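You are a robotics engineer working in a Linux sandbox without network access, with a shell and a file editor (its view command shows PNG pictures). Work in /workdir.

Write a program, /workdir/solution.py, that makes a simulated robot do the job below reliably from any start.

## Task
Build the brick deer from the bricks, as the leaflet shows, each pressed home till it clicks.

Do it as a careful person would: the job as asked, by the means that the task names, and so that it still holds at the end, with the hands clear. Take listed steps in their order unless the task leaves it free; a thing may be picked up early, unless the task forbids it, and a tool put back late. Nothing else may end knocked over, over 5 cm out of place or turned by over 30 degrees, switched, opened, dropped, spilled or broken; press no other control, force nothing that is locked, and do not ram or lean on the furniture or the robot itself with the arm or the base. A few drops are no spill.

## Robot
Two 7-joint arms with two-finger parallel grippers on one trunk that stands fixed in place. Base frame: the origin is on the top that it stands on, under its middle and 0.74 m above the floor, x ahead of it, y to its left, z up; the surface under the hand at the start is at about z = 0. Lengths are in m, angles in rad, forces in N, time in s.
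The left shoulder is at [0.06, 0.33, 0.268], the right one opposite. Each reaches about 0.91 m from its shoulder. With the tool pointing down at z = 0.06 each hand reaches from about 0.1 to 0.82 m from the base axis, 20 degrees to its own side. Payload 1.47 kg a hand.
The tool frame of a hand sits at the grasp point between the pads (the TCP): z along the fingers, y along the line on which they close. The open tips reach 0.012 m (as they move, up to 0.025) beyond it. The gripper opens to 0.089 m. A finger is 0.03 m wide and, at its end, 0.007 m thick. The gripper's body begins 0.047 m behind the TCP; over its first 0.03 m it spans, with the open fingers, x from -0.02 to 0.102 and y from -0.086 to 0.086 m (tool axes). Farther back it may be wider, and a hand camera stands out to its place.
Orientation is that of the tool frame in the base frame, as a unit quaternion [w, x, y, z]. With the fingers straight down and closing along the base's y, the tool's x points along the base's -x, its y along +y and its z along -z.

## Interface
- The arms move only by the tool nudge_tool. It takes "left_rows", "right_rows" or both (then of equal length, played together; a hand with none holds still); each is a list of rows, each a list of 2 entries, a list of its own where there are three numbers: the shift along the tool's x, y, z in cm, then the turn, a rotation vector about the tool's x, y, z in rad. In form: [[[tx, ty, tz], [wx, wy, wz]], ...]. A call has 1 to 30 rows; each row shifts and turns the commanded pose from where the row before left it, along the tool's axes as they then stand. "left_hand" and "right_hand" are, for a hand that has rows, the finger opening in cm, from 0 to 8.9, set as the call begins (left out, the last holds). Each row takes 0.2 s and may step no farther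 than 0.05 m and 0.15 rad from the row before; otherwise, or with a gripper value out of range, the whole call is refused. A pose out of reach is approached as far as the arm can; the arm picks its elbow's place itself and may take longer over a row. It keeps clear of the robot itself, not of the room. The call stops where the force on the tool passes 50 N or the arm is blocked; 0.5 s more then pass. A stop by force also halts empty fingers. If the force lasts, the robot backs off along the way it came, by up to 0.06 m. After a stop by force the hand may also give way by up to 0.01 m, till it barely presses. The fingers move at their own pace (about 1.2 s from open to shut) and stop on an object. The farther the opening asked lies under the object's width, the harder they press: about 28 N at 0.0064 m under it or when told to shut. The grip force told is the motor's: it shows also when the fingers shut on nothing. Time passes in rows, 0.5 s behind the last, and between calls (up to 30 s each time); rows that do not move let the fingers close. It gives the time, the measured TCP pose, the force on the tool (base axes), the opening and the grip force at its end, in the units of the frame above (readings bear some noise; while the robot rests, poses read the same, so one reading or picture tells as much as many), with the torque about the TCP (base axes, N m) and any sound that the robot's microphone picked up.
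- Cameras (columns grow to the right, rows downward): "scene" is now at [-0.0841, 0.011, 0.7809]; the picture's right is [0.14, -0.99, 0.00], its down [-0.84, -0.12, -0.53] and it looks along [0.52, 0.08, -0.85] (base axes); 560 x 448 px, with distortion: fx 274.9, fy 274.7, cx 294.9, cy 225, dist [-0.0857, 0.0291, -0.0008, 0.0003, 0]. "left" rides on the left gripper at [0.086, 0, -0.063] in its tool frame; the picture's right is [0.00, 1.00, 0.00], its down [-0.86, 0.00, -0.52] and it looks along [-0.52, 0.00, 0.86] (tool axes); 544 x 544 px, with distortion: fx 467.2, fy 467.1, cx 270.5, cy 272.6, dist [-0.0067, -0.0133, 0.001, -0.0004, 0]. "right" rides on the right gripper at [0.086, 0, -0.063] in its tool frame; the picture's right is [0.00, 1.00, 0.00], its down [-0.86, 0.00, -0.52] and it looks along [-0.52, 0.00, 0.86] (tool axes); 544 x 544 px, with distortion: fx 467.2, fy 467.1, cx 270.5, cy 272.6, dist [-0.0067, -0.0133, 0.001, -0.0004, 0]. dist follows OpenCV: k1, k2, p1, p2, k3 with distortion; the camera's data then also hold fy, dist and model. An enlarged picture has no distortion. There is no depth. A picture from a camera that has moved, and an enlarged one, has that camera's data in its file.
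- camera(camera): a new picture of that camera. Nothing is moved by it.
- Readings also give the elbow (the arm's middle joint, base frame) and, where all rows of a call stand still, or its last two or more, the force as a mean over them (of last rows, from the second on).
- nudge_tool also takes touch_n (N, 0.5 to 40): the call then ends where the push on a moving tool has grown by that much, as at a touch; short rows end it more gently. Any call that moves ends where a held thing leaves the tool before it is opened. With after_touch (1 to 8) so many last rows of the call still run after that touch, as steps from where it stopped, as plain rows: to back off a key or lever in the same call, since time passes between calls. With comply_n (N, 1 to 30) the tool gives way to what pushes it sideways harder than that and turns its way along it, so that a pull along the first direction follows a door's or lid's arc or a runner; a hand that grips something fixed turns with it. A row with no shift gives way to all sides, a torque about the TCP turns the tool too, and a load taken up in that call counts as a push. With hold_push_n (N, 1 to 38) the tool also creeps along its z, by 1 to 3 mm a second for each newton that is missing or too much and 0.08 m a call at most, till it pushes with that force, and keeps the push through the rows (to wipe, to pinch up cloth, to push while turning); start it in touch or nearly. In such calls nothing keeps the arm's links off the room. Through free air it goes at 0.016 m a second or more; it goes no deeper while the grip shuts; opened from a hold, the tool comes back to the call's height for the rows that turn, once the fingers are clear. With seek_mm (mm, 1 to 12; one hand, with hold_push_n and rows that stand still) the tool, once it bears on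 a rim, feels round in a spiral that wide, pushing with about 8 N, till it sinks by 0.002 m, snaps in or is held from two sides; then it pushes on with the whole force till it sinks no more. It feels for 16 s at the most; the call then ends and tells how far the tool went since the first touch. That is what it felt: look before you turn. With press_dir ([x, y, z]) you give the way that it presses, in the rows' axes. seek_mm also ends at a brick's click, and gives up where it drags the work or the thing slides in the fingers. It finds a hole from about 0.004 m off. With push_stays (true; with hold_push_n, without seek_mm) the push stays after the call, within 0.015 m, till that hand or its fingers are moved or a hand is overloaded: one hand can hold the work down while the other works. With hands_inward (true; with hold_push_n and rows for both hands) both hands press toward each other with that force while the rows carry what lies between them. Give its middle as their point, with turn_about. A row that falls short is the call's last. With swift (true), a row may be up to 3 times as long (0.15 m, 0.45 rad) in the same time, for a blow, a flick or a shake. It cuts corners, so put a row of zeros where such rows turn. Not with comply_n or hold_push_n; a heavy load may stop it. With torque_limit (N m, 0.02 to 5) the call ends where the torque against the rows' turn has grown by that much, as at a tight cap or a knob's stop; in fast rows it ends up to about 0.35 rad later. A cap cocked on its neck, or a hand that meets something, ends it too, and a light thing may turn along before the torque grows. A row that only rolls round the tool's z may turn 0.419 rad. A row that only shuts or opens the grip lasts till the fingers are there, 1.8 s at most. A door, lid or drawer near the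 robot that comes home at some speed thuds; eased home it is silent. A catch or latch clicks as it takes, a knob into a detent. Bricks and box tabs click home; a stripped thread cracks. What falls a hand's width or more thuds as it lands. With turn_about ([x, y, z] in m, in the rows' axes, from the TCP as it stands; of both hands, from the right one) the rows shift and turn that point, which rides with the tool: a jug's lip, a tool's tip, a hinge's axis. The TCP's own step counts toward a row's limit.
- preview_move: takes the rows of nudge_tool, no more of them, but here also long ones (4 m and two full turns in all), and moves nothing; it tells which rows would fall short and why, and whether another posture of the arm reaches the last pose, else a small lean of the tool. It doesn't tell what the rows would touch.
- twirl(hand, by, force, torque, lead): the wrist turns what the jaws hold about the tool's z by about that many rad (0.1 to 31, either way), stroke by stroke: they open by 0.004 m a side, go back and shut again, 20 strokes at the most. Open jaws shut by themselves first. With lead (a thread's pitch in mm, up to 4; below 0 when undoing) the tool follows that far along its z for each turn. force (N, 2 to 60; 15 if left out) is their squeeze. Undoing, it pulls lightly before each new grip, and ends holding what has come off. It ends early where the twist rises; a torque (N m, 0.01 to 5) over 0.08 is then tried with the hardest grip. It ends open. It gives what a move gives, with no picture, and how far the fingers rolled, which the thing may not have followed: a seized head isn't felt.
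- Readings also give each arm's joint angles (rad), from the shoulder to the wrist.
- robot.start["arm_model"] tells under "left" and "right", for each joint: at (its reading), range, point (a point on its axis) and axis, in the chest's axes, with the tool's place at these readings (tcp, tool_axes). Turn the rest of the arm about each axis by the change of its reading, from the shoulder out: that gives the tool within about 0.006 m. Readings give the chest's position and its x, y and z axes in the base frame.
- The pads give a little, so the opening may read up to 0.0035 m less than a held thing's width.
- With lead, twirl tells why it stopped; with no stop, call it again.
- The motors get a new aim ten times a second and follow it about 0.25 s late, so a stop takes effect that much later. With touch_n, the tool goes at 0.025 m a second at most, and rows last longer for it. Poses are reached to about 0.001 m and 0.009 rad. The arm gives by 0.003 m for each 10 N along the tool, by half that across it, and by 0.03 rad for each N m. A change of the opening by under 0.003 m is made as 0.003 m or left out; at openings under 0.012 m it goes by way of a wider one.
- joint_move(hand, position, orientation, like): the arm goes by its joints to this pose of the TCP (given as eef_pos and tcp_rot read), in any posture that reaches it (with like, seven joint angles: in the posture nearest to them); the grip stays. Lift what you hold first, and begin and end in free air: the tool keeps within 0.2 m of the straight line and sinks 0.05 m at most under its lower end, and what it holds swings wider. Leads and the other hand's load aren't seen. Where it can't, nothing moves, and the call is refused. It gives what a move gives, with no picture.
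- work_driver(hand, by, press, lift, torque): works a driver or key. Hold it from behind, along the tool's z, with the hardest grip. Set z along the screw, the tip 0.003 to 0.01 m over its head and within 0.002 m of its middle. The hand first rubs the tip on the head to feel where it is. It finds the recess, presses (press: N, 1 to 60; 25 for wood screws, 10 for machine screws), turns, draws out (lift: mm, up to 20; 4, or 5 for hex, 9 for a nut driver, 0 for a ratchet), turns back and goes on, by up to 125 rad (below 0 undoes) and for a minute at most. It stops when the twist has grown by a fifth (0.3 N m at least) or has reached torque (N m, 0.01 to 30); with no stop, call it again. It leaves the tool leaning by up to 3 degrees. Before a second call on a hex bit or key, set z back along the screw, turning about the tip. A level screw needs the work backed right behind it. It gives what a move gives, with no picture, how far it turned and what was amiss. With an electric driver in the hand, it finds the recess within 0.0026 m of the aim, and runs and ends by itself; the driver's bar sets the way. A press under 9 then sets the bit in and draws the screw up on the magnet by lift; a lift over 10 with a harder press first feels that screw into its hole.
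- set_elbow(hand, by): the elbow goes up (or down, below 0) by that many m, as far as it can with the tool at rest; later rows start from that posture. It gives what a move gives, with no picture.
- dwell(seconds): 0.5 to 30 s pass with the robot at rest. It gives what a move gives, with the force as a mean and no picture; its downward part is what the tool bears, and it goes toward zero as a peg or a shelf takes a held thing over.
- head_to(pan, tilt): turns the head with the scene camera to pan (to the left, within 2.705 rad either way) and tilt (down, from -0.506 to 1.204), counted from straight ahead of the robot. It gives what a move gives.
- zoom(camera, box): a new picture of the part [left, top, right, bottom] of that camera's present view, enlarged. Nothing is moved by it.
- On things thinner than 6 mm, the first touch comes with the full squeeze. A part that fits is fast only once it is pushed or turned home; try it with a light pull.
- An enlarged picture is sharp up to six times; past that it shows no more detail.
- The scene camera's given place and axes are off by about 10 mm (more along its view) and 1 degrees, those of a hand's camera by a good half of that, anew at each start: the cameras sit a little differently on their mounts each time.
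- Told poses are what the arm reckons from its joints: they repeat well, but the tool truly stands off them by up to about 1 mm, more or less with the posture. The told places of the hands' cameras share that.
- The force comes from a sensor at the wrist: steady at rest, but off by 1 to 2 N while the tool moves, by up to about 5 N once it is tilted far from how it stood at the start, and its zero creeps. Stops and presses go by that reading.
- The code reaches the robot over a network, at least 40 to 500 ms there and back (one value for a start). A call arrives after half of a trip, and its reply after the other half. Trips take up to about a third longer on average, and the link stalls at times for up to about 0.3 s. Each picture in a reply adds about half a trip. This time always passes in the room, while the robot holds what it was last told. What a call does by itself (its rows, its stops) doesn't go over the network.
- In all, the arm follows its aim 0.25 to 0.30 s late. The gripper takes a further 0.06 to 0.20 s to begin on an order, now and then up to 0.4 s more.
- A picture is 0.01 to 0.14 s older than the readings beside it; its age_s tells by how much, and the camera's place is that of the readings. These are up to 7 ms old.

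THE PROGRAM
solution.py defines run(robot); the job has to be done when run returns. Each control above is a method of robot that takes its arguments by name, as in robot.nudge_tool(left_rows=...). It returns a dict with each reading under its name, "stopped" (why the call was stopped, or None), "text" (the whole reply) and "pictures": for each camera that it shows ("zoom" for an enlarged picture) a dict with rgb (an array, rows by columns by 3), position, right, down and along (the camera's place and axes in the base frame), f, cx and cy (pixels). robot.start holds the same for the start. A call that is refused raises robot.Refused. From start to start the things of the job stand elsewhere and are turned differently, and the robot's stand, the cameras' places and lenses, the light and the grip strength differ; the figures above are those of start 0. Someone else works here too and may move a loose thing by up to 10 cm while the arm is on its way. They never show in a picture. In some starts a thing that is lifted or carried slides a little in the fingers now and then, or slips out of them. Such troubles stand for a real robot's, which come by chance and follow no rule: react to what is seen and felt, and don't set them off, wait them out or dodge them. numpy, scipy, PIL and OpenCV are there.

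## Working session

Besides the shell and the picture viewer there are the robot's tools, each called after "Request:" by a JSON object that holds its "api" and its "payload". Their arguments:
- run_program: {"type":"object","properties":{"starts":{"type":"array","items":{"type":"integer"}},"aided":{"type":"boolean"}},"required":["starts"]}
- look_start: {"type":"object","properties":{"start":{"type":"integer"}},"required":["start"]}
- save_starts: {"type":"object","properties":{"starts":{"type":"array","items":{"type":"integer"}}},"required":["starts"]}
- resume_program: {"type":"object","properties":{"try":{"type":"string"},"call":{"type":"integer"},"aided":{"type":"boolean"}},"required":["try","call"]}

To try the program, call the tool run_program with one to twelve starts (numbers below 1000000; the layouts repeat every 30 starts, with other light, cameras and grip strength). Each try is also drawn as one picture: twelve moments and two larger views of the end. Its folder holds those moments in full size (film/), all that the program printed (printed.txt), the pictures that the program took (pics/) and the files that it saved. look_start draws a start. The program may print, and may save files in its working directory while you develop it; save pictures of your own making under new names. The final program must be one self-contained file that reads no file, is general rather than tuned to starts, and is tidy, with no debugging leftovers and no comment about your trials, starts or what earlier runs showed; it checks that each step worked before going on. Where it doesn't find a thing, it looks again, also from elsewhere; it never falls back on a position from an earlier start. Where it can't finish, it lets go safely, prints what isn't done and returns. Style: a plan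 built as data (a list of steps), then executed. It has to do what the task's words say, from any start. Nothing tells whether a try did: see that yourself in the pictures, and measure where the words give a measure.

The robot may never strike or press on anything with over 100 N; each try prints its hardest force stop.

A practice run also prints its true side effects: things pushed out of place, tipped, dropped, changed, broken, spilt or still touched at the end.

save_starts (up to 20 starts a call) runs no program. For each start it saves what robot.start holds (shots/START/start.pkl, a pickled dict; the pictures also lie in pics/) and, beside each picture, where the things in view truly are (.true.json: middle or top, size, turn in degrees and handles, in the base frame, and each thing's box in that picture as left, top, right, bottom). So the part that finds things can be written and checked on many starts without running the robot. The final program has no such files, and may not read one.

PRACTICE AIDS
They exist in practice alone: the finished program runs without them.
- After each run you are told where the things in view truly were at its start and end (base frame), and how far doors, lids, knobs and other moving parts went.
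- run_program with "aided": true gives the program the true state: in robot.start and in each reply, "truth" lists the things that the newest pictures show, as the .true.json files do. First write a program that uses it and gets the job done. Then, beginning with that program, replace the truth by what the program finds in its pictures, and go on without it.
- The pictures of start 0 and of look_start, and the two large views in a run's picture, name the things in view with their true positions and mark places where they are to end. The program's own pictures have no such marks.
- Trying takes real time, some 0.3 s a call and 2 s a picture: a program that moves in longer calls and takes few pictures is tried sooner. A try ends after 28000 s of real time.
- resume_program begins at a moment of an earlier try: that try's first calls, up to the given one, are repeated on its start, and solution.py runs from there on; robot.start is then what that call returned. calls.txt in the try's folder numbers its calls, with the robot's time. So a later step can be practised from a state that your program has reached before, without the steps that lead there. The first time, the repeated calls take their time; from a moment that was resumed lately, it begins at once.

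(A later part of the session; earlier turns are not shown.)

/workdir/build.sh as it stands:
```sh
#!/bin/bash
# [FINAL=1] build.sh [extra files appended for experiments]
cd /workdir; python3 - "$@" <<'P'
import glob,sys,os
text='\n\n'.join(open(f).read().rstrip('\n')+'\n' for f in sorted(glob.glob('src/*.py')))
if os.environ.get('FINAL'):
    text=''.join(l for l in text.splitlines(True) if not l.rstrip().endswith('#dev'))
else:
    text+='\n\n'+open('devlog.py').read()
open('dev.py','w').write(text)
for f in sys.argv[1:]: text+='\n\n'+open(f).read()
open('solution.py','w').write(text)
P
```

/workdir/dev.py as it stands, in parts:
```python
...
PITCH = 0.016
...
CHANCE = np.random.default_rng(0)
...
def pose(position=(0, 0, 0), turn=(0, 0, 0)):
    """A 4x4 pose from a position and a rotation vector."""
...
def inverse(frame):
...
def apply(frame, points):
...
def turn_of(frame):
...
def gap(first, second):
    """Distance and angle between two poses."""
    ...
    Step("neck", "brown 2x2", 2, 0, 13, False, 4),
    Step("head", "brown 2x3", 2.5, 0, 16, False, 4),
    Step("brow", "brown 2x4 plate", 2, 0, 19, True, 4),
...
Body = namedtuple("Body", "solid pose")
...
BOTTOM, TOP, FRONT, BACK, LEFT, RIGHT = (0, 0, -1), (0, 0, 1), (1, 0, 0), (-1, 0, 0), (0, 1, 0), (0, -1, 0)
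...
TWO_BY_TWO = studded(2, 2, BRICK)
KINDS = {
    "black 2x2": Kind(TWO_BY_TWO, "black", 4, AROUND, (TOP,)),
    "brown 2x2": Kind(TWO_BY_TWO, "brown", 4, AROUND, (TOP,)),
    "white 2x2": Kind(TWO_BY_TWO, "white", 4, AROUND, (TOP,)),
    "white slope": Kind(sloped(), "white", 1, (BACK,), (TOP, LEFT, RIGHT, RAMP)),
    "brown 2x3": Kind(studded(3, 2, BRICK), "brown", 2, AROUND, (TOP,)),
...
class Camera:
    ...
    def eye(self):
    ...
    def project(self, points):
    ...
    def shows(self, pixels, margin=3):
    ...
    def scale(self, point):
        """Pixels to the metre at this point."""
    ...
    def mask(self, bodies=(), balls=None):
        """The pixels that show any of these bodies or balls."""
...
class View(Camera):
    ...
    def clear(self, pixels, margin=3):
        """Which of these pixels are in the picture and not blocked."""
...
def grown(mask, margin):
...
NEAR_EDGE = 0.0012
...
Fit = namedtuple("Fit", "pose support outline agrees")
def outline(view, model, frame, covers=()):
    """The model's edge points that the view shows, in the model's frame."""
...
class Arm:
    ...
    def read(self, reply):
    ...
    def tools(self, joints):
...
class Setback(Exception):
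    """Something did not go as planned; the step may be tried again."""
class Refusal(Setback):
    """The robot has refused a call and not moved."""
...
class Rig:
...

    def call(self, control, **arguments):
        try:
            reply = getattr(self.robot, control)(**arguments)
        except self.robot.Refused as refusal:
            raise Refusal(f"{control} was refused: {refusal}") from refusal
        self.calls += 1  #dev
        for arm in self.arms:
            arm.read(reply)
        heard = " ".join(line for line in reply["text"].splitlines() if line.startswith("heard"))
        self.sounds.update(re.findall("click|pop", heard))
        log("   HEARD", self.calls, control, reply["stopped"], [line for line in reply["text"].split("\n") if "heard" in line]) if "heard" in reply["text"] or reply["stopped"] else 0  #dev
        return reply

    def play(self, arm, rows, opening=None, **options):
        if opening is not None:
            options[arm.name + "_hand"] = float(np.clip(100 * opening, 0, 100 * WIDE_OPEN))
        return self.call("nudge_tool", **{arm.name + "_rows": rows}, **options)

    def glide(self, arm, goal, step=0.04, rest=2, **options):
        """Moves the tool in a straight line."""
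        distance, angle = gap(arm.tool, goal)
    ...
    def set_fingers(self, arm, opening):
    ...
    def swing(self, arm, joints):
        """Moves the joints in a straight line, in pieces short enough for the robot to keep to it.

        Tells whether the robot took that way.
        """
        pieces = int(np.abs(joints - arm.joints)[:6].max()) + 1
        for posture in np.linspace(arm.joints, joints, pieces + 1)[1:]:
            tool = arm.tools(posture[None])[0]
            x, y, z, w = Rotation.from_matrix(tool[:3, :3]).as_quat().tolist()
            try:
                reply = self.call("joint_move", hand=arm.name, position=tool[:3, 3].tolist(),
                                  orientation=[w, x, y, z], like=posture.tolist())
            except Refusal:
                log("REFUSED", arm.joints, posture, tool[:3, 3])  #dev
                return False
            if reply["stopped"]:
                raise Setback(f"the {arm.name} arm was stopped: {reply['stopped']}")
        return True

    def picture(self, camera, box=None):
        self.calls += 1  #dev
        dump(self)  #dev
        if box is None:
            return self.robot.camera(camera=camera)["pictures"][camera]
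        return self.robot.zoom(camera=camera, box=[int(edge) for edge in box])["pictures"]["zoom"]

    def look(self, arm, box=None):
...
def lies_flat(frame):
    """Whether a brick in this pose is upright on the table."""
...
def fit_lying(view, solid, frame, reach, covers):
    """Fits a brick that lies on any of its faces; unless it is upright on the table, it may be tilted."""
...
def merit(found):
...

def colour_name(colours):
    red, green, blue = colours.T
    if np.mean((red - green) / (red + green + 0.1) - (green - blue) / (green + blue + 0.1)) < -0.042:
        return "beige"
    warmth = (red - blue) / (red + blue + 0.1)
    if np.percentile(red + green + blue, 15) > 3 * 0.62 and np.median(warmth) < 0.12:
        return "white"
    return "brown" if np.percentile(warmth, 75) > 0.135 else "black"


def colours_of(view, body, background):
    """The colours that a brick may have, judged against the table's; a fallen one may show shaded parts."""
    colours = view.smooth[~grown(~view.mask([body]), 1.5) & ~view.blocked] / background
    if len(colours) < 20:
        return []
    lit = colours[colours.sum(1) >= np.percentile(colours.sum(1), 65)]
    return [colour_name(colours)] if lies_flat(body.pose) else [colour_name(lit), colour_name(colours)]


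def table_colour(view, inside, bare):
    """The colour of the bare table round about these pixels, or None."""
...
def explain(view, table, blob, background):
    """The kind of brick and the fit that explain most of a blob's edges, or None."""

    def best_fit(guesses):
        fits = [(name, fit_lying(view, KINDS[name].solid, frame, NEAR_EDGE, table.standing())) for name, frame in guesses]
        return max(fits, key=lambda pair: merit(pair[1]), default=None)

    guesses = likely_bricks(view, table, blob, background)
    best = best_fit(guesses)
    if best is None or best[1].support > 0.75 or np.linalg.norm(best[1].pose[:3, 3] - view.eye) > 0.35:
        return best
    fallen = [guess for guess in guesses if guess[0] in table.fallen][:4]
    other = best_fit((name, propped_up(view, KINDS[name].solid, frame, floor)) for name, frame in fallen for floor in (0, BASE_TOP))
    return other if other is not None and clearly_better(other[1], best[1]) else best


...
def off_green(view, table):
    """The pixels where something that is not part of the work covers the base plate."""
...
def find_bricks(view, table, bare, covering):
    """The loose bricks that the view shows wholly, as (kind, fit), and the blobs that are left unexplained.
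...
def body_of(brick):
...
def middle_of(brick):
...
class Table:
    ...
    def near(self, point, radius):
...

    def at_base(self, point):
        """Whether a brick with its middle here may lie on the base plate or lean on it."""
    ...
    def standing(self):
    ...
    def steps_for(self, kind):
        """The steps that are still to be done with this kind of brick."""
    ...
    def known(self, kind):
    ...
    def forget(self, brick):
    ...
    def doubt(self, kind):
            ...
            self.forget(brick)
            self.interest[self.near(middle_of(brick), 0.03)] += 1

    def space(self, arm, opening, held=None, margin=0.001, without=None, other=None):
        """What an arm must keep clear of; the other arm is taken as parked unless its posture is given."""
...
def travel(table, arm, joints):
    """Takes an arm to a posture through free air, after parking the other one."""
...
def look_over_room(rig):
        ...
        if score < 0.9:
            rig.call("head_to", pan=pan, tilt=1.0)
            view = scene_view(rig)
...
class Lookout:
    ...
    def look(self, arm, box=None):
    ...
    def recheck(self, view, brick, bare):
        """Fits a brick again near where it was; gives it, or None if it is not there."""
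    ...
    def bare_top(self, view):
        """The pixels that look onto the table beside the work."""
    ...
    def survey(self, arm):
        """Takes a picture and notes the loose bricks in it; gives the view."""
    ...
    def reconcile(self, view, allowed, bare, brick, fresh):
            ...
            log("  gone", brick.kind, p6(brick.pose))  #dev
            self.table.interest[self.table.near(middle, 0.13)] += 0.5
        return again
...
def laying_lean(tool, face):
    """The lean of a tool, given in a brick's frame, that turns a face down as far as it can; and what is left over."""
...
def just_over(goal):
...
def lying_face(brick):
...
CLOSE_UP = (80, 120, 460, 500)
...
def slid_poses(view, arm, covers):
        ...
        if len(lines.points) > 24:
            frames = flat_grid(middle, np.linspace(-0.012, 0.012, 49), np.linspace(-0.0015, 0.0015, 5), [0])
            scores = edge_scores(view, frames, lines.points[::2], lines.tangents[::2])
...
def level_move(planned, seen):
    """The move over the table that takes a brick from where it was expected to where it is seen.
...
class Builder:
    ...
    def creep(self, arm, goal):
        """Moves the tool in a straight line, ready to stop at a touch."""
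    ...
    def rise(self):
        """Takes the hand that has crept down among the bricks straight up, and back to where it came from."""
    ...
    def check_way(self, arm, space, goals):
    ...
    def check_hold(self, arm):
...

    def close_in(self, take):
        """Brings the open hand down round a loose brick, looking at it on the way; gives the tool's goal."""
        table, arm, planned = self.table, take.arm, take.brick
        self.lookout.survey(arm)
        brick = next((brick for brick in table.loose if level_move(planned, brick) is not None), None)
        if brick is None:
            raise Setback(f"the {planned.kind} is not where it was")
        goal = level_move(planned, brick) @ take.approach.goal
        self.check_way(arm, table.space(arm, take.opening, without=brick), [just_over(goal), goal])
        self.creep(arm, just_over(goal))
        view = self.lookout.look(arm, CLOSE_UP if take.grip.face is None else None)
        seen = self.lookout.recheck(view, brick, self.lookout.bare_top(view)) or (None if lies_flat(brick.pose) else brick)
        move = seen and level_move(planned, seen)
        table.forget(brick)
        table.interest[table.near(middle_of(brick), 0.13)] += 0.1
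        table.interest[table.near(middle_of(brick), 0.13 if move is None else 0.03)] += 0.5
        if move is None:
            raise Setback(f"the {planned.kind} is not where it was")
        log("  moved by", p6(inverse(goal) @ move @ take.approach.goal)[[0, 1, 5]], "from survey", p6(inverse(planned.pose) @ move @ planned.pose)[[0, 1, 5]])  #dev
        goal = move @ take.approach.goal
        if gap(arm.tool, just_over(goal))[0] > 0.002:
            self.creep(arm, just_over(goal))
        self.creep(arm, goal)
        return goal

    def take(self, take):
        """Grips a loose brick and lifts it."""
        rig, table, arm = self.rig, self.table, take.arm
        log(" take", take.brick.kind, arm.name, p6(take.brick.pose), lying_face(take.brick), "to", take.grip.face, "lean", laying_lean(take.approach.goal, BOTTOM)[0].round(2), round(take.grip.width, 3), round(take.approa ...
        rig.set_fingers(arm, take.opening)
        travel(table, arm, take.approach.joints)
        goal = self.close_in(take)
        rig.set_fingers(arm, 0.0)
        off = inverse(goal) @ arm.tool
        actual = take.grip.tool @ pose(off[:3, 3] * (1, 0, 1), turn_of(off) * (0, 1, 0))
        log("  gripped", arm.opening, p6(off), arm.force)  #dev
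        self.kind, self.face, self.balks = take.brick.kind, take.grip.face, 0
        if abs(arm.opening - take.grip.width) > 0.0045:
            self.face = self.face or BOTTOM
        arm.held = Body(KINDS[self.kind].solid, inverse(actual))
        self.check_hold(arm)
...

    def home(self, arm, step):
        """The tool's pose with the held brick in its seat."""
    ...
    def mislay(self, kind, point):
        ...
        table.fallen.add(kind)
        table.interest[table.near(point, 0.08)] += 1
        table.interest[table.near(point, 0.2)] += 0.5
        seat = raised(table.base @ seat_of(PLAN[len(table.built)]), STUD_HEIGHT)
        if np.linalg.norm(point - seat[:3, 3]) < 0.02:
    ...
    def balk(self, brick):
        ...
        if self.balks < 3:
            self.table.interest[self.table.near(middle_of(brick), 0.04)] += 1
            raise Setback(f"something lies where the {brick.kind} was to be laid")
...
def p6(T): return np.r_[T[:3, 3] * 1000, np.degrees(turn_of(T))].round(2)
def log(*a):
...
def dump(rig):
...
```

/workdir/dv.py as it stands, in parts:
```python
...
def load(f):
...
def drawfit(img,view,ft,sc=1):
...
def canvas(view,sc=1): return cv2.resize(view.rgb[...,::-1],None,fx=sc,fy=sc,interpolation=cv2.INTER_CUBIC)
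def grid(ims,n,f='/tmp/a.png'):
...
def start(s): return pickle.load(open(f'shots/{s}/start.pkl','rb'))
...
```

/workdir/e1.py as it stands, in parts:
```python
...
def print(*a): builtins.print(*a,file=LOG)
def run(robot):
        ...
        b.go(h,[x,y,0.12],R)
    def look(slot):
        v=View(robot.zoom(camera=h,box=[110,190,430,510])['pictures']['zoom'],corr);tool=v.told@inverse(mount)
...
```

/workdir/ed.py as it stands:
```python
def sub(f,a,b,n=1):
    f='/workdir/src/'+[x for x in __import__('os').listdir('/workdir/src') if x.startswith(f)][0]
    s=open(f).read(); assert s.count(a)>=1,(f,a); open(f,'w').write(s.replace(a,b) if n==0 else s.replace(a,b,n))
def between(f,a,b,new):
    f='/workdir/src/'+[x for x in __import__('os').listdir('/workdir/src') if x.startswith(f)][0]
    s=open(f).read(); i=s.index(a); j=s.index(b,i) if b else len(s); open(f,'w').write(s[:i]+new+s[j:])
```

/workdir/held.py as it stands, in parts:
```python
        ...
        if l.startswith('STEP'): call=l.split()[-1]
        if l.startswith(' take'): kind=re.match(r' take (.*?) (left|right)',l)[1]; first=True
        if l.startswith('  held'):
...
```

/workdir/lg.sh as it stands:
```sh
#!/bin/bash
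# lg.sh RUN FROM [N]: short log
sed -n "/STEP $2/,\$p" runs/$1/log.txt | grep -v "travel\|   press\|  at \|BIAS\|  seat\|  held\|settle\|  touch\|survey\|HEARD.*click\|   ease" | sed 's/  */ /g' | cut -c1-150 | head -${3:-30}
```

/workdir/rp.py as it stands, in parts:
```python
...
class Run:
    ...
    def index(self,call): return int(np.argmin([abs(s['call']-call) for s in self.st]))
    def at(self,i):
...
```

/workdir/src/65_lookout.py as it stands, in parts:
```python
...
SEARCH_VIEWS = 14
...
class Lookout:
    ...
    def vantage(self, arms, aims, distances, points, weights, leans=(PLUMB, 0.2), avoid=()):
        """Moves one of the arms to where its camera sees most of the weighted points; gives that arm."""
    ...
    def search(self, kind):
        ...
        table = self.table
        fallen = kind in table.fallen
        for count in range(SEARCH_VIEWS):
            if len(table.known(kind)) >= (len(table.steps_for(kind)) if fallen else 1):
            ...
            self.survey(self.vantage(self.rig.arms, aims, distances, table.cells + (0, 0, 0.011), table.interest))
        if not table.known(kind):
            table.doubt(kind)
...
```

View /tmp/a.png

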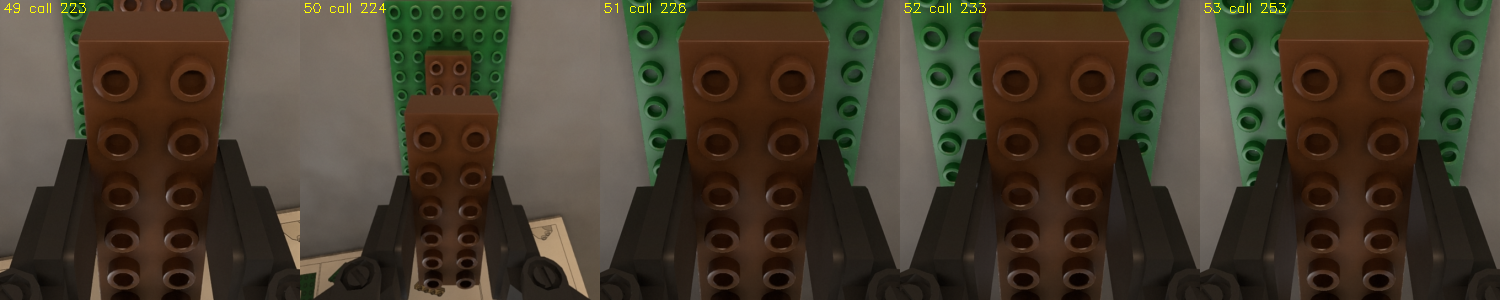

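```bash
cd /workdir; python3 - <<'P'
from rp import *
r=Run('runs/027_start29')
rig,t,lo,b,arm,v=r.at(len(r.st)-1); lo.survey(arm); print([(x.kind,p6(x.pose),lying_face(x),round(x.distance,2)) for x in t.known('brown 2x3')])
p=middle_of(t.known('brown 2x3')[0]); ims=[]
for i in range(len(r.st)-1,144,-1):
    if 'zoom' in r.fs[i] or 'scene' in r.fs[i]: continue
    rig,t,lo,b,arm,v=r.at(i)
    if v.shows(v.project(p),40) and np.linalg.norm(v.eye-p)<0.4:
        v=lo.look(arm); im=v.rgb[...,::-1].copy(); im[~lo.bare_top(v)]//=2
        uv=v.project(p); h=int(0.09*v.scale(p)); im=cv2.resize(cv2.getRectSubPix(im,(2*h,2*h),tuple(map(float,uv))),(230,230)); cv2.putText(im,f'{i} {np.linalg.norm(v.eye-p):.2f}',(3,12),0,.42,(0,255,255)); ims.append(im)
    if len(ims)==12: break
grid(ims,6)
P
```

```text
[('brown 2x3', array([ 528.97, -239.67,   23.33, -178.83,   -3.68,    0.13]), (0, 0, 1), np.float64(0.39))]
```

View /tmp/a.png

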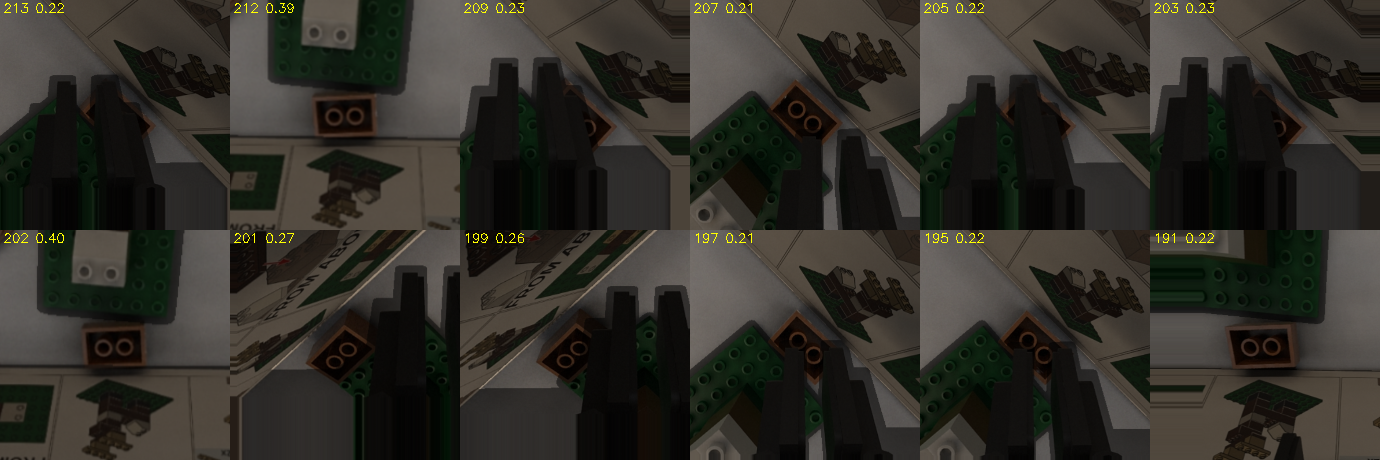

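```bash
cd /workdir; for s in 0 29 3 5 4; do echo "== $s"; grep -B8 "not where it was" runs/027_start$s/log.txt | grep "take\|SETBACK.*where\|gone\|moved by" | sed 's/  */ /g;s/SETBACK the .* is not where it was/X/' | cut -c1-125 | head -18; done
```

```text
== 0
 take black 2x2 right [ 569.79 10.39 23.31 -139.21 -111.09 5.16] (0, 0, 1) to (0, 1, 0) lean -0.25 0.032 1.33
X
 take black 2x2 right [ 569.02 7.11 23.24 -138.77 -111.65 3.57] (0, 0, 1) to (0, 1, 0) lean -0.25 0.032 1.01
X
 take black 2x2 left [ 569.07 7.32 23.34 -139.67 -113.17 2.26] (0, 0, 1) to (0, 1, 0) lean -0.4 0.032 1.49
X
 take black 2x2 right [ 569.21 7.3 23.35 -138.73 -111.64 5.44] (0, 0, 1) to (0, 1, 0) lean -0.25 0.032 1.45
X
 take brown 2x2 right [ 516. -112.45 15.92 -13.92 89.18 14.3 ] (1, 0, 0) to (0, 0, -1) lean -0.55 0.032 1.08
X
 take brown 2x2 right [ 512.57 -112.63 15.78 -13.29 88.54 13.91] (1, 0, 0) to (0, 0, -1) lean -0.55 0.032 1.38
X
 take brown 2x2 right [ 463.45 -138.96 27.09 152.43 86.29 32.48] (0, 0, 1) to (-1, 0, 0) lean -0.0 0.036 2.19
 gone brown 2x2 [ 463.45 -138.96 27.09 152.43 86.29 32.48]
X
 take brown 2x2 right [ 518.71 -111.67 15.8 -13.68 88.52 13.55] (1, 0, 0) to (0, 0, -1) lean -0.4 0.032 1.27
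X
== 29
 take brown 2x6 right [271.62 -46.16 0. -0. -0. -90. ] (0, 0, -1) to None lean 0.0 0.032 0.0
X
 take brown 2x6 left [273.07 -61. 0.09 0.01 -0.01 89.7 ] (0, 0, -1) to None lean -0.0 0.032 0.22
X
== 3
 take black 2x2 left [ 305.9 -108.89 0. 0. -0. 90.52] (0, 0, -1) to None lean 0.0 0.032 0.0
X
 take brown 2x4 plate right [ 359.16 -151.55 15.75 -0.29 127.15 -127.15] (0, 1, 0) to (0, 0, -1) lean 0.5 0.064 1.74
X
 take brown 2x4 plate right [ 360.2 -160.36 17.29 -93.6 3.2 3.39] (0, 1, 0) to (0, 0, -1) lean -0.25 0.066 1.6
X
== 5
 take beige 1x2 right [ 609.05 -108.3 -0.04 0. 0. 147.29] (0, 0, -1) to None lean 0.0 0.032 0.0
X
 take beige 1x4 plate right [ 622.94 -110.16 -0.08 0. -0. 147.38] (0, 0, -1) to None lean 0.0 0.016 0.0
X
== 4
 take black 2x2 right [333.68 -7.67 0. -0. 0. 6.87] (0, 0, -1) to None lean 0.0 0.032 0.0
X
X
X
```

```bash
cd /workdir; cat > t21.py <<'P'
from rp import *
import dev,re
# last picture before each "not where it was"
ims=[]
for d in sys.argv[1:]:
    r=Run('runs/'+d); L=open(r.d+'/log.txt').read().split('\n')
    for n,l in enumerate(L):
        if l.startswith(' take'): p=np.array(l[l.index('[')+1:l.index(']')].split(),float); kind=re.match(r' take (.*?) (left|right)',l)[1]
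        if l.startswith('SETBACK') and 'not where it was' in l and 'work' not in l and 'base' not in l:
            call=int(L[n+1].split()[-1]); i=max(j for j,s in enumerate(r.st) if s['call']<=call)
            rig,t,lo,b,arm,v=r.at(i); v=lo.look(arm); P=pose(p[:3]/1000,np.radians(p[3:])); s=KINDS[kind].solid
            im=canvas(v); o=outline(v,[Body(s,np.eye(4))],P); drawfit(im,v,Fit(P,0,o,np.zeros(len(o.points))))
            if 'zoom' not in r.fs[i]:
                f,left=find_bricks(v,t,lo.bare_top(v),off_green(v,t)&bool(t.fallen))
                for k,x in f: o=outline(v,[Body(KINDS[k].solid,np.eye(4))],x.pose); drawfit(im,v,Fit(x.pose,0,o,np.ones(len(o.points))))
            im[v.blocked]//=2
            im=cv2.resize(im[110:430,112:432],(260,260),interpolation=cv2.INTER_AREA); cv2.putText(im,f'{r.s} #{i} {kind}',(3,12),0,.42,(0,255,0)); ims.append(im)
grid(ims,5)
P
python3 t21.py 027_start0 027_start29 027_start3 027_start5
```

```text
(no output)
```

View /tmp/a.png

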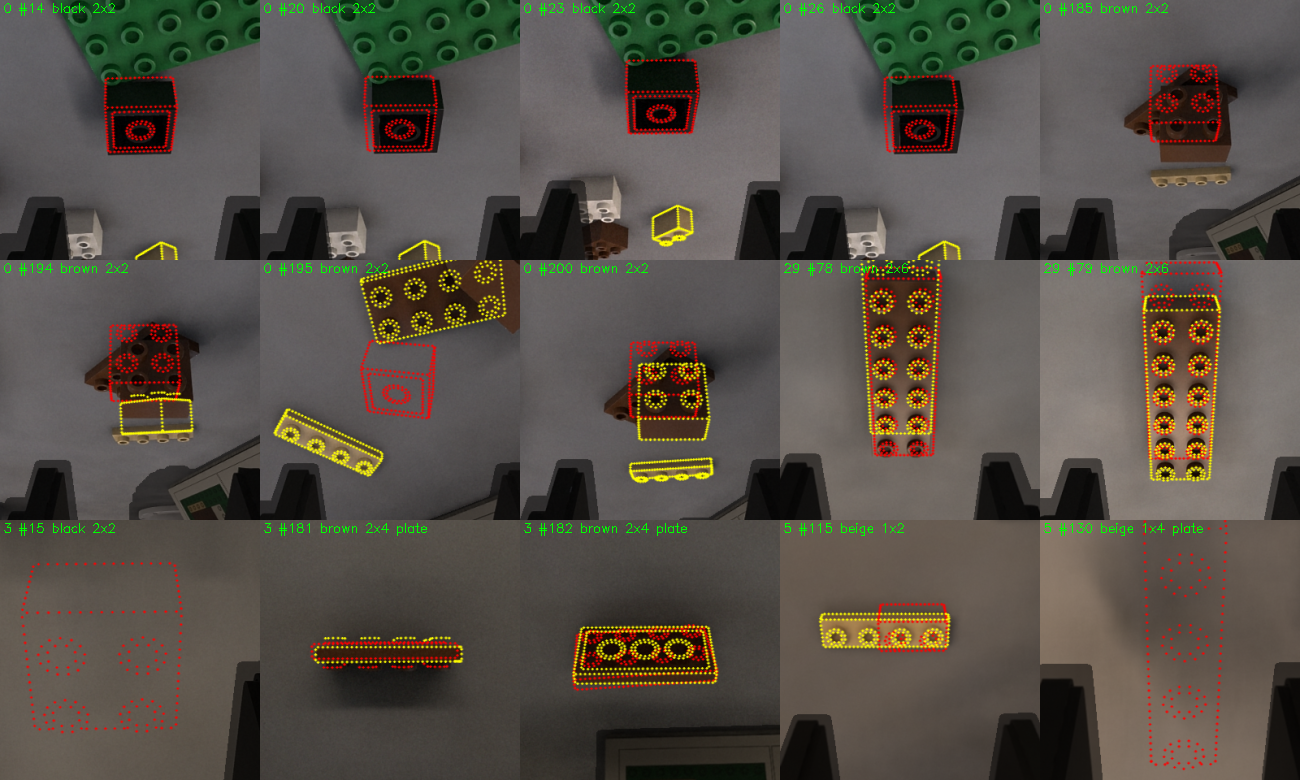

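```bash
cd /workdir; python3 - <<'P'
from rp import *
import dev
r=Run('runs/027_start29'); rig,t,lo,b,arm,v=r.at(78); v=lo.look(arm)
ob=dev.likely_bricks; ims=[]
def lb(view,table,blob,bg):
    g=ob(view,table,blob,bg); im=canvas(view); im[blob[:,1],blob[:,0],2]=200; ims.append(im)
    for n,f in g:
        x=fit_lying(view,KINDS[n].solid,f,NEAR_EDGE,[]); print(n,p6(f),round(x.support,2),round(merit(x)))
    return g
dev.likely_bricks=lb
print([(k,p6(x.pose),x.support) for k,x in find_bricks(v,t,lo.bare_top(v),off_green(v,t))[0]])
k=t.known('brown 2x6')[0]; x=fit_lying(v,KINDS[k.kind].solid,k.pose,0.004,[]); print('true',p6(x.pose),x.support,merit(x))
cv2.imwrite('/tmp/a.png',ims[-1]); dev.likely_bricks=ob
r=Run('runs/027_start0')
for i in (14,20,23,26):
    rig,t,lo,b,arm,v=r.at(i); v=lo.look(arm); k=[k for k in t.known('black 2x2') if not lies_flat(k.pose)][0]
    x=fit_lying(v,TWO_BY_TWO,k.pose,0.004,t.standing()); body=Body(TWO_BY_TWO,x.pose); print(i,round(x.support,2),colours_of(v,body,table_colour(v,v.mask([body]),lo.bare_top(v))))
P
```

```text
brown 2x6 [272.9  -61.17  -0.     0.     0.    90.  ] 0.61 119
brown 2x4 plate [273.32 -36.62   0.     0.     0.    90.  ] 0.36 18
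brown 2x3 [273.51 -53.1   -0.     0.     0.    90.  ] 0.57 64
brown 2x2 [272.93 -46.42  -0.     0.     0.     0.  ] 0.54 42
brown 2x6 [273.24 -62.41  23.35 127.28 127.28   0.  ] 0.28 -9
[('brown 2x6', array([273.07, -61.  ,   0.09,   0.01,  -0.01,  89.7 ]), 0.6066363580100779)]
true [273.16 -45.05   0.2    0.02   0.01 -90.32] 0.790364938869839 197.6170703645451
14 0.88 ['beige', 'beige']
20 0.89 ['beige', 'beige']
23 0.83 ['beige', 'beige']
26 0.89 ['beige', 'beige']
```

View /tmp/a.png

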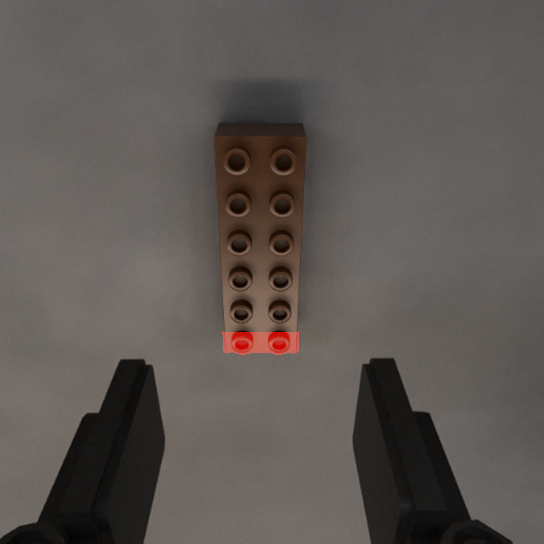

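```bash
cd /workdir; cat > t22.py <<'P'
from rp import *
rows=[]
for d in sorted(glob.glob('runs/02[367]_*')):
    r=Run(d); seen=set()
    for i,s in enumerate(r.st):
        if 'zoom' in r.fs[i] or 'scene' in r.fs[i] or i%3 or i>130 or not s['loose']: continue
        rig,t,lo,b,arm,v=r.at(i); v=lo.look(arm); bare=lo.bare_top(v)
        for k in t.loose:
            m=middle_of(k)
            if k.distance>0.33 or np.linalg.norm(m-v.eye)>0.5 or not v.clear(v.project(apply(k.pose,body_of(k).solid.corners))).all(): continue
            x=fit_lying(v,body_of(k).solid,k.pose,0.003,t.standing())
            if x.support<0.62: continue
            body=Body(body_of(k).solid,x.pose); bg=table_colour(v,v.mask([body]),bare)
            if bg is None: continue
            c=v.smooth[~grown(~v.mask([body]),1.5)&~v.blocked]/bg
            if len(c)<20: continue
            R,G,B=c.T; w=(R-B)/(R+B+.1)
            rows.append((KINDS[k.kind].colour,lies_flat(k.pose),np.mean((R-G)/(R+G+.1)-(G-B)/(G+B+.1)),np.median(w),np.percentile(w,75),np.percentile(R+G+B,15)/3,np.median(R+G+B)/3,colours_of(v,body,bg),d,i))
pickle.dump(rows,open('/tmp/rows.pkl','wb'))
for c in ('black','brown','beige','white'):
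    a=np.array([x[2:7] for x in rows if x[0]==c]); print(c,len(a),'wrong',[(x[7],x[8][5:],x[9]) for x in rows if x[0]==c and c not in x[7]][:6])
    for q in (0,2,50,98,100): print('  ',q,np.percentile(a,q,axis=0).round(3))
P
time python3 t22.py
```

```text
black 8 wrong []
   0 [-0.008 -0.002  0.032  0.021  0.066]
   2 [-0.007  0.001  0.034  0.021  0.08 ]
   50 [-0.003  0.035  0.056  0.143  0.237]
   98 [0.004 0.073 0.138 0.217 0.597]
   100 [0.005 0.075 0.147 0.223 0.618]
brown 96 wrong [(['white', 'white'], '027_start5', 57)]
   0 [-0.03   0.067  0.12   0.044  0.124]
   2 [-0.018  0.181  0.222  0.087  0.204]
   50 [0.022 0.325 0.368 0.329 0.476]
   98 [0.049 0.435 0.494 0.477 0.609]
   100 [0.061 0.489 0.538 0.692 0.875]
beige 113 wrong [(['brown'], '023_start11', 117)]
   0 [-0.108  0.141  0.166  0.332  0.51 ]
   2 [-0.105  0.156  0.186  0.422  0.656]
   50 [-0.093  0.21   0.228  0.738  1.139]
   98 [-0.068  0.243  0.285  1.183  1.323]
   100 [-0.031  0.257  0.299  1.211  1.346]
white 40 wrong []
   0 [-0.032 -0.013  0.008  0.513  0.726]
   2 [-0.028 -0.004  0.01   0.58   0.83 ]
   50 [-0.016  0.04   0.048  1.136  1.58 ]
   98 [-0.007  0.063  0.09   1.652  2.001]
   100 [-0.006  0.066  0.094  1.675  2.018]
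real	0m57.803s
user	0m57.996s
sys	0m1.735s
```

```bash
cd /workdir; python3 - <<'P'
from ed import *
between('55','def colour_name','def colours_of','''def colour_name(colours):
    red, green, blue = colours.T
    warmth = (red - blue) / (red + blue + 0.1)
    yellowness = (green - blue) / (green + blue + 0.1) - (red - green) / (red + green + 0.1)
    if np.median(warmth) > 0.1:
        return "beige" if yellowness.mean() > 0.042 else "brown"
    if np.percentile(red + green + blue, 15) > 3 * 0.62:
        return "white"
    return "brown" if np.percentile(warmth, 75) > 0.15 else "black"


''')
sub('55','''    if best is None or best[1].support > 0.75 or np.linalg.norm(best[1].pose[:3, 3] - view.eye) > 0.35:
        return best
''','''    if best is None:
        return None
    best = best_fit((best[0], best[1].pose @ pose((shift, 0, 0))) for shift in (0, -PITCH, PITCH))
    if best[1].support > 0.75 or np.linalg.norm(best[1].pose[:3, 3] - view.eye) > 0.35:
        return best
''')
sub('80','np.linspace(-0.012, 0.012, 49)','np.linspace(-0.018, 0.018, 73)')
between('65','        fallen = kind in table.fallen\n','        if not table.known(kind):','''        fallen, tools = kind in table.fallen, []
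        for count in range(SEARCH_VIEWS):
            if len(table.known(kind)) >= (len(table.steps_for(kind)) if fallen else 1):
                return
            aims = table.cells[CHANCE.choice(len(table.cells), 10, p=table.interest / table.interest.sum())]
            distances = (0.23,) if fallen and count % 2 == 0 else (0.25, 0.42)
            arm = self.vantage(self.rig.arms, aims, distances, table.cells + (0, 0, 0.011), table.interest, avoid=tools[3:][-3:])
            tools.append(arm.tool)
            self.survey(arm)
''')
P
./build.sh; python3 t22.py | grep wrong; python3 t19.py; sed -n '/def vantage/,/raise Setback/p' src/65_lookout.py | head -5; ./lg.sh 027_start3 body 40
```

```text
black 8 wrong []
brown 96 wrong [(['white', 'white'], '027_start5', 57)]
beige 113 wrong [(['brown'], '023_start11', 117)]
white 40 wrong []
start0 74 black 2x2 0.61 [651. -34.  18.] [-0.88  0.03 -0.47] low 0 1.9 0.19
start22 230 black 2x2 0.78 [212.  -0.  18.] [-0.23  0.24  0.94] low -1 0.6 0.17
start22 222 black 2x2 0.85 [212.   0.  18.] [-0.25  0.22  0.94] low 0 0.7 0.16
start3 88 brown 2x6 0.89 [580. -85.  16.] [-0.    0.55 -0.83] low -1 1.7 0.21
    def vantage(self, arms, aims, distances, points, weights, leans=(PLUMB, 0.2), avoid=()):
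        """Moves one of the arms to where its camera sees most of the weighted points; gives that arm."""
        options = []
        for arm in arms:
            goals = np.array([arm.facing(*way) for way in itertools.product(aims, distances, VIEW_YAWS, leans)])
STEP body call 309
 take brown 2x6 right [118.97 96.58 -0.01 0.01 0.01 101.54] (0, 0, -1) to None lean 0.0 0.032 0.0
 gripped 0.0316 [-0.24 -0.15 0.28 -0.16 -0.02 -0.38] [-0.4 0.2 -0.2]
DROP brown 2x6 [ 0.4868 -0.0421 0. ] 1.2 25 shot 67
SETBACK test drop
STEP body call 322
 LOST at [487. -42.5 110.1 121.17 -49.87 82.9 ] 0.0
 take brown 2x6 right [582.55 -93.85 23.17 102.88 144.29 5.94] (0, 0, 1) to (1, 0, 0) lean -0.4 0.033 1.1
 HEARD 363 nudge_tool stopped in row 3 (right hand): the force on the tool changed by as much as was asked; the commanded pose now lies on the row's l
 creep stopped [-1.4 -0.1 0.8] [-0.79 -0.45 -3.15 -0.1 0.15 -0.26]
SETBACK the right hand was stopped on its way down
STEP body call 363
SETBACK no brown 2x6 is to be found
STEP body call 415
 take brown 2x6 right [581.83 -92.87 23.58 102.65 143.77 5.39] (0, 0, 1) to (1, 0, 0) lean -0.4 0.033 1.29
 gripped 0.0408 [-1.41 -2.33 -3.97 0.65 -0.06 0.06] [-0.4 0.3 6. ]
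 lay [398.26 -65.21 47.75 65.78 71.46 -65.78] (1, 0, 0) 1.16
SETBACK something lies where the brown 2x6 was to be laid
STEP body call 433
 lay [ 330.87 -55.84 47.75 124.86 5.17 -124.86] (1, 0, 0) 1.16
SETBACK something lies where the brown 2x6 was to be laid
STEP body call 436
 lay [226.82 12.16 47.75 97.7 45.29 -97.7 ] (1, 0, 0) 1.16
 HEARD 440 nudge_tool stopped in row 14 (right hand): the force on the tool changed by as much as was asked; the commanded pose now lies on the row's 
 laid [ 1.16 0.44 -0.37 -0.06 -0. -0.02] [0.2 2.4 1.4]
STEP body call 443
 take brown 2x6 left [226.82 12.16 47.75 97.7 45.29 -97.7 ] (1, 0, 0) to (0, 0, -1) lean -0.55 0.032 1.39
 gripped 0.0316 [-0.38 0.4 0.48 0.09 0.12 0.11] [-0.1 1.4 0.5]
 lay [ 159.27 3.28 0. 0. -0. -180. ] (0, 0, -1) 1.02
 HEARD 460 nudge_tool stopped in row 14 (left hand): the force on the tool changed by as much as was asked; the commanded pose now lies on the row's l
 laid [ 0.49 -0.08 -0.62 -0.16 0.06 0.04] [ 0.2 -0.5 1.4]
STEP body call 463
 take brown 2x6 right [ 159.27 3.28 0. 0. -0. -180. ] (0, 0, -1) to None lean 0.0 0.032 0.31
 gripped 0.0316 [ 0.03 0.15 -0.42 0. 0.11 0.14] [ 0. 0.1 -0.1]
 confirm 397 0.73
STEP tail call 505
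 take white slope right [ 503.07 -129.11 -0.06 -0.01 0. 56.22] (0, 0, -1) to None lean 0.0 0.032 0.0
 gripped 0.0316 [-0.89 0.05 0.12 0.1 0.05 0.07] [-0.3 0.2 -0.4]
 HEARD 515 joint_move stopped (right hand): the held thing left the tool; the commanded pose is now the measured one []
SETBACK the right arm was stopped: stopped (right hand): the held thing left the tool; the commanded pose is now the measured one
```

```bash
cd /workdir; python3 - <<'P'
from ed import *
between('80','    def close_in(self','    def home(self','''    def close_in(self, take):
        """Brings the open hand down round a loose brick, looking at it on the way; gives the brick and the tool's goal."""
        table, arm, planned = self.table, take.arm, take.brick
        self.lookout.survey(arm)
        brick = next((brick for brick in table.loose if level_move(planned, brick) is not None), None)
        if brick is None:
            raise Setback(f"the {planned.kind} is not where it was")
        goal = level_move(planned, brick) @ take.approach.goal
        self.check_way(arm, table.space(arm, take.opening, without=brick), [just_over(goal), goal])
        self.creep(arm, just_over(goal))
        view = self.lookout.look(arm, CLOSE_UP if take.grip.face is None else None)
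        seen = self.lookout.recheck(view, brick, self.lookout.bare_top(view)) or (None if lies_flat(brick.pose) else brick)
        move = seen and level_move(planned, seen)
        if move is None:
            table.forget(brick)
            table.heed(middle_of(brick), 0.13, 0.6)
            raise Setback(f"the {planned.kind} is not where it was")
        log("  moved by", p6(inverse(goal) @ move @ take.approach.goal)[[0, 1, 5]], "from survey", p6(inverse(planned.pose) @ move @ planned.pose)[[0, 1, 5]])  #dev
        goal = move @ take.approach.goal
        if gap(arm.tool, just_over(goal))[0] > 0.002:
            self.creep(arm, just_over(goal))
        self.creep(arm, goal)
        return brick, goal

    def take(self, take):
        """Grips a loose brick and lifts it."""
        rig, table, arm = self.rig, self.table, take.arm
        log(" take", take.brick.kind, arm.name, p6(take.brick.pose), lying_face(take.brick), "to", take.grip.face, "lean", laying_lean(take.approach.goal, BOTTOM)[0].round(2), round(take.grip.width, 3), round(take.approach.cost, 2))  #dev
        rig.set_fingers(arm, take.opening)
        travel(table, arm, take.approach.joints)
        brick, goal = self.close_in(take)
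        rig.set_fingers(arm, 0.0)
        table.forget(brick)
        off = inverse(goal) @ arm.tool
        log("  gripped", arm.opening, p6(off), arm.force)  #dev
        arm.held = Body(KINDS[brick.kind].solid, inverse(take.grip.tool @ pose(off[:3, 3] * (1, 0, 1), turn_of(off) * (0, 1, 0))))
        self.kind, self.face, self.balks = brick.kind, take.grip.face, 0
        if abs(arm.opening - take.grip.width) > 0.0045:
            self.face = self.face or BOTTOM
        self.check_hold(arm)
        self.rise()
        self.check_hold(arm)

''')
sub('60','''    def at_base(self''','''    def heed(self, point, radius, worth):
        """Makes the cells about a point more worth a look."""
        self.interest[self.near(point, radius)] += worth

    def at_base(self''')
sub('60','self.interest[self.near(middle_of(brick), 0.03)] += 1','self.heed(middle_of(brick), 0.03, 1)')
sub('65','self.table.interest[self.table.near(middle, 0.13)] += 0.5','self.table.heed(middle, 0.13, 0.5)')
sub('80','''        table.interest[table.near(point, 0.08)] += 1
        table.interest[table.near(point, 0.2)] += 0.5
''','''        table.heed(point, 0.08, 1)
        table.heed(point, 0.2, 0.5)
''')
sub('80','self.table.interest[self.table.near(middle_of(brick), 0.04)] += 1','self.table.heed(middle_of(brick), 0.04, 1)')
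between('45','    def call(self','    def play(','''    def call(self, control, **arguments):
        """Calls a control, and counts the clicks and pops that were heard."""
        try:
            reply = getattr(self.robot, control)(**arguments)
        except self.robot.Refused as refusal:
            raise Refusal(f"{control} was refused: {refusal}") from refusal
        self.calls += 1  #dev
        heard = " ".join(line for line in reply["text"].splitlines() if line.startswith("heard"))
        self.sounds.update(re.findall("click|pop", heard))
        log("   HEARD", self.calls, control, reply.get("stopped"), [line for line in reply["text"].split("\\n") if "heard" in line]) if "heard" in reply["text"] or reply.get("stopped") else 0  #dev
        return reply

    def move(self, control, **arguments):
        reply = self.call(control, **arguments)
        for arm in self.arms:
            arm.read(reply)
        return reply

''')
sub('45','self.call("nudge_tool"','self.move("nudge_tool"')
sub('45','self.call("joint_move"','self.move("joint_move"')
between('45','    def picture(self','    def look(','''    def picture(self, camera, box=None):
        self.calls += 1; dump(self); self.calls -= 1  #dev
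        if box is None:
            return self.call("camera", camera=camera)["pictures"][camera]
        return self.call("zoom", camera=camera, box=list(box))["pictures"]["zoom"]

''')
sub('65','rig.call("head_to"','rig.move("head_to"',0)
P
./build.sh; grep -n "rig.call\|self.call(" src/*.py | cut -c1-120; python3 - <<'P'
import pickle
s=pickle.load(open('/workdir/shots/0/start.pkl','rb')); print([k for k in s if not k.startswith(('left','right'))])
P
grep -n "text" e1.py e2.py exp_common.py | head -5; grep -h "camera\|zoom" runs/027_start4/calls.txt | head -2
```

```text
src/45_rig.py:44:        reply = self.call(control, **arguments)
src/45_rig.py:100:            return self.call("camera", camera=camera)["pictures"][camera]
src/45_rig.py:101:        return self.call("zoom", camera=camera, box=list(box))["pictures"]["zoom"]
src/80_builder.py:422:            log("STEP", job.name, "call", self.rig.calls)  #dev
['stopped', 'text', 'time', 'chest position', 'chest axes', 'head pan, tilt', 'pictures', 'arm_model']
e1.py:37:            tool,rel,su=look(slot);print(off,'touch',p6(rel),su,b.r['left_wrist_force'],'click' in b.r['text'])
e1.py:42:                if 'click' in b.r['text']: break
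exp_common.py:38:        extra=[l[:230] for l in r['text'].split('\n') if not l.startswith(('left_','right_','chest','head','time','truth',h+' joints','stopped'))]
4 5.4 s camera
7 10.6 s camera
```

```bash
cd /workdir; cp -r src src_028; python3 -c "import solution"
```

```text
(no output)
```

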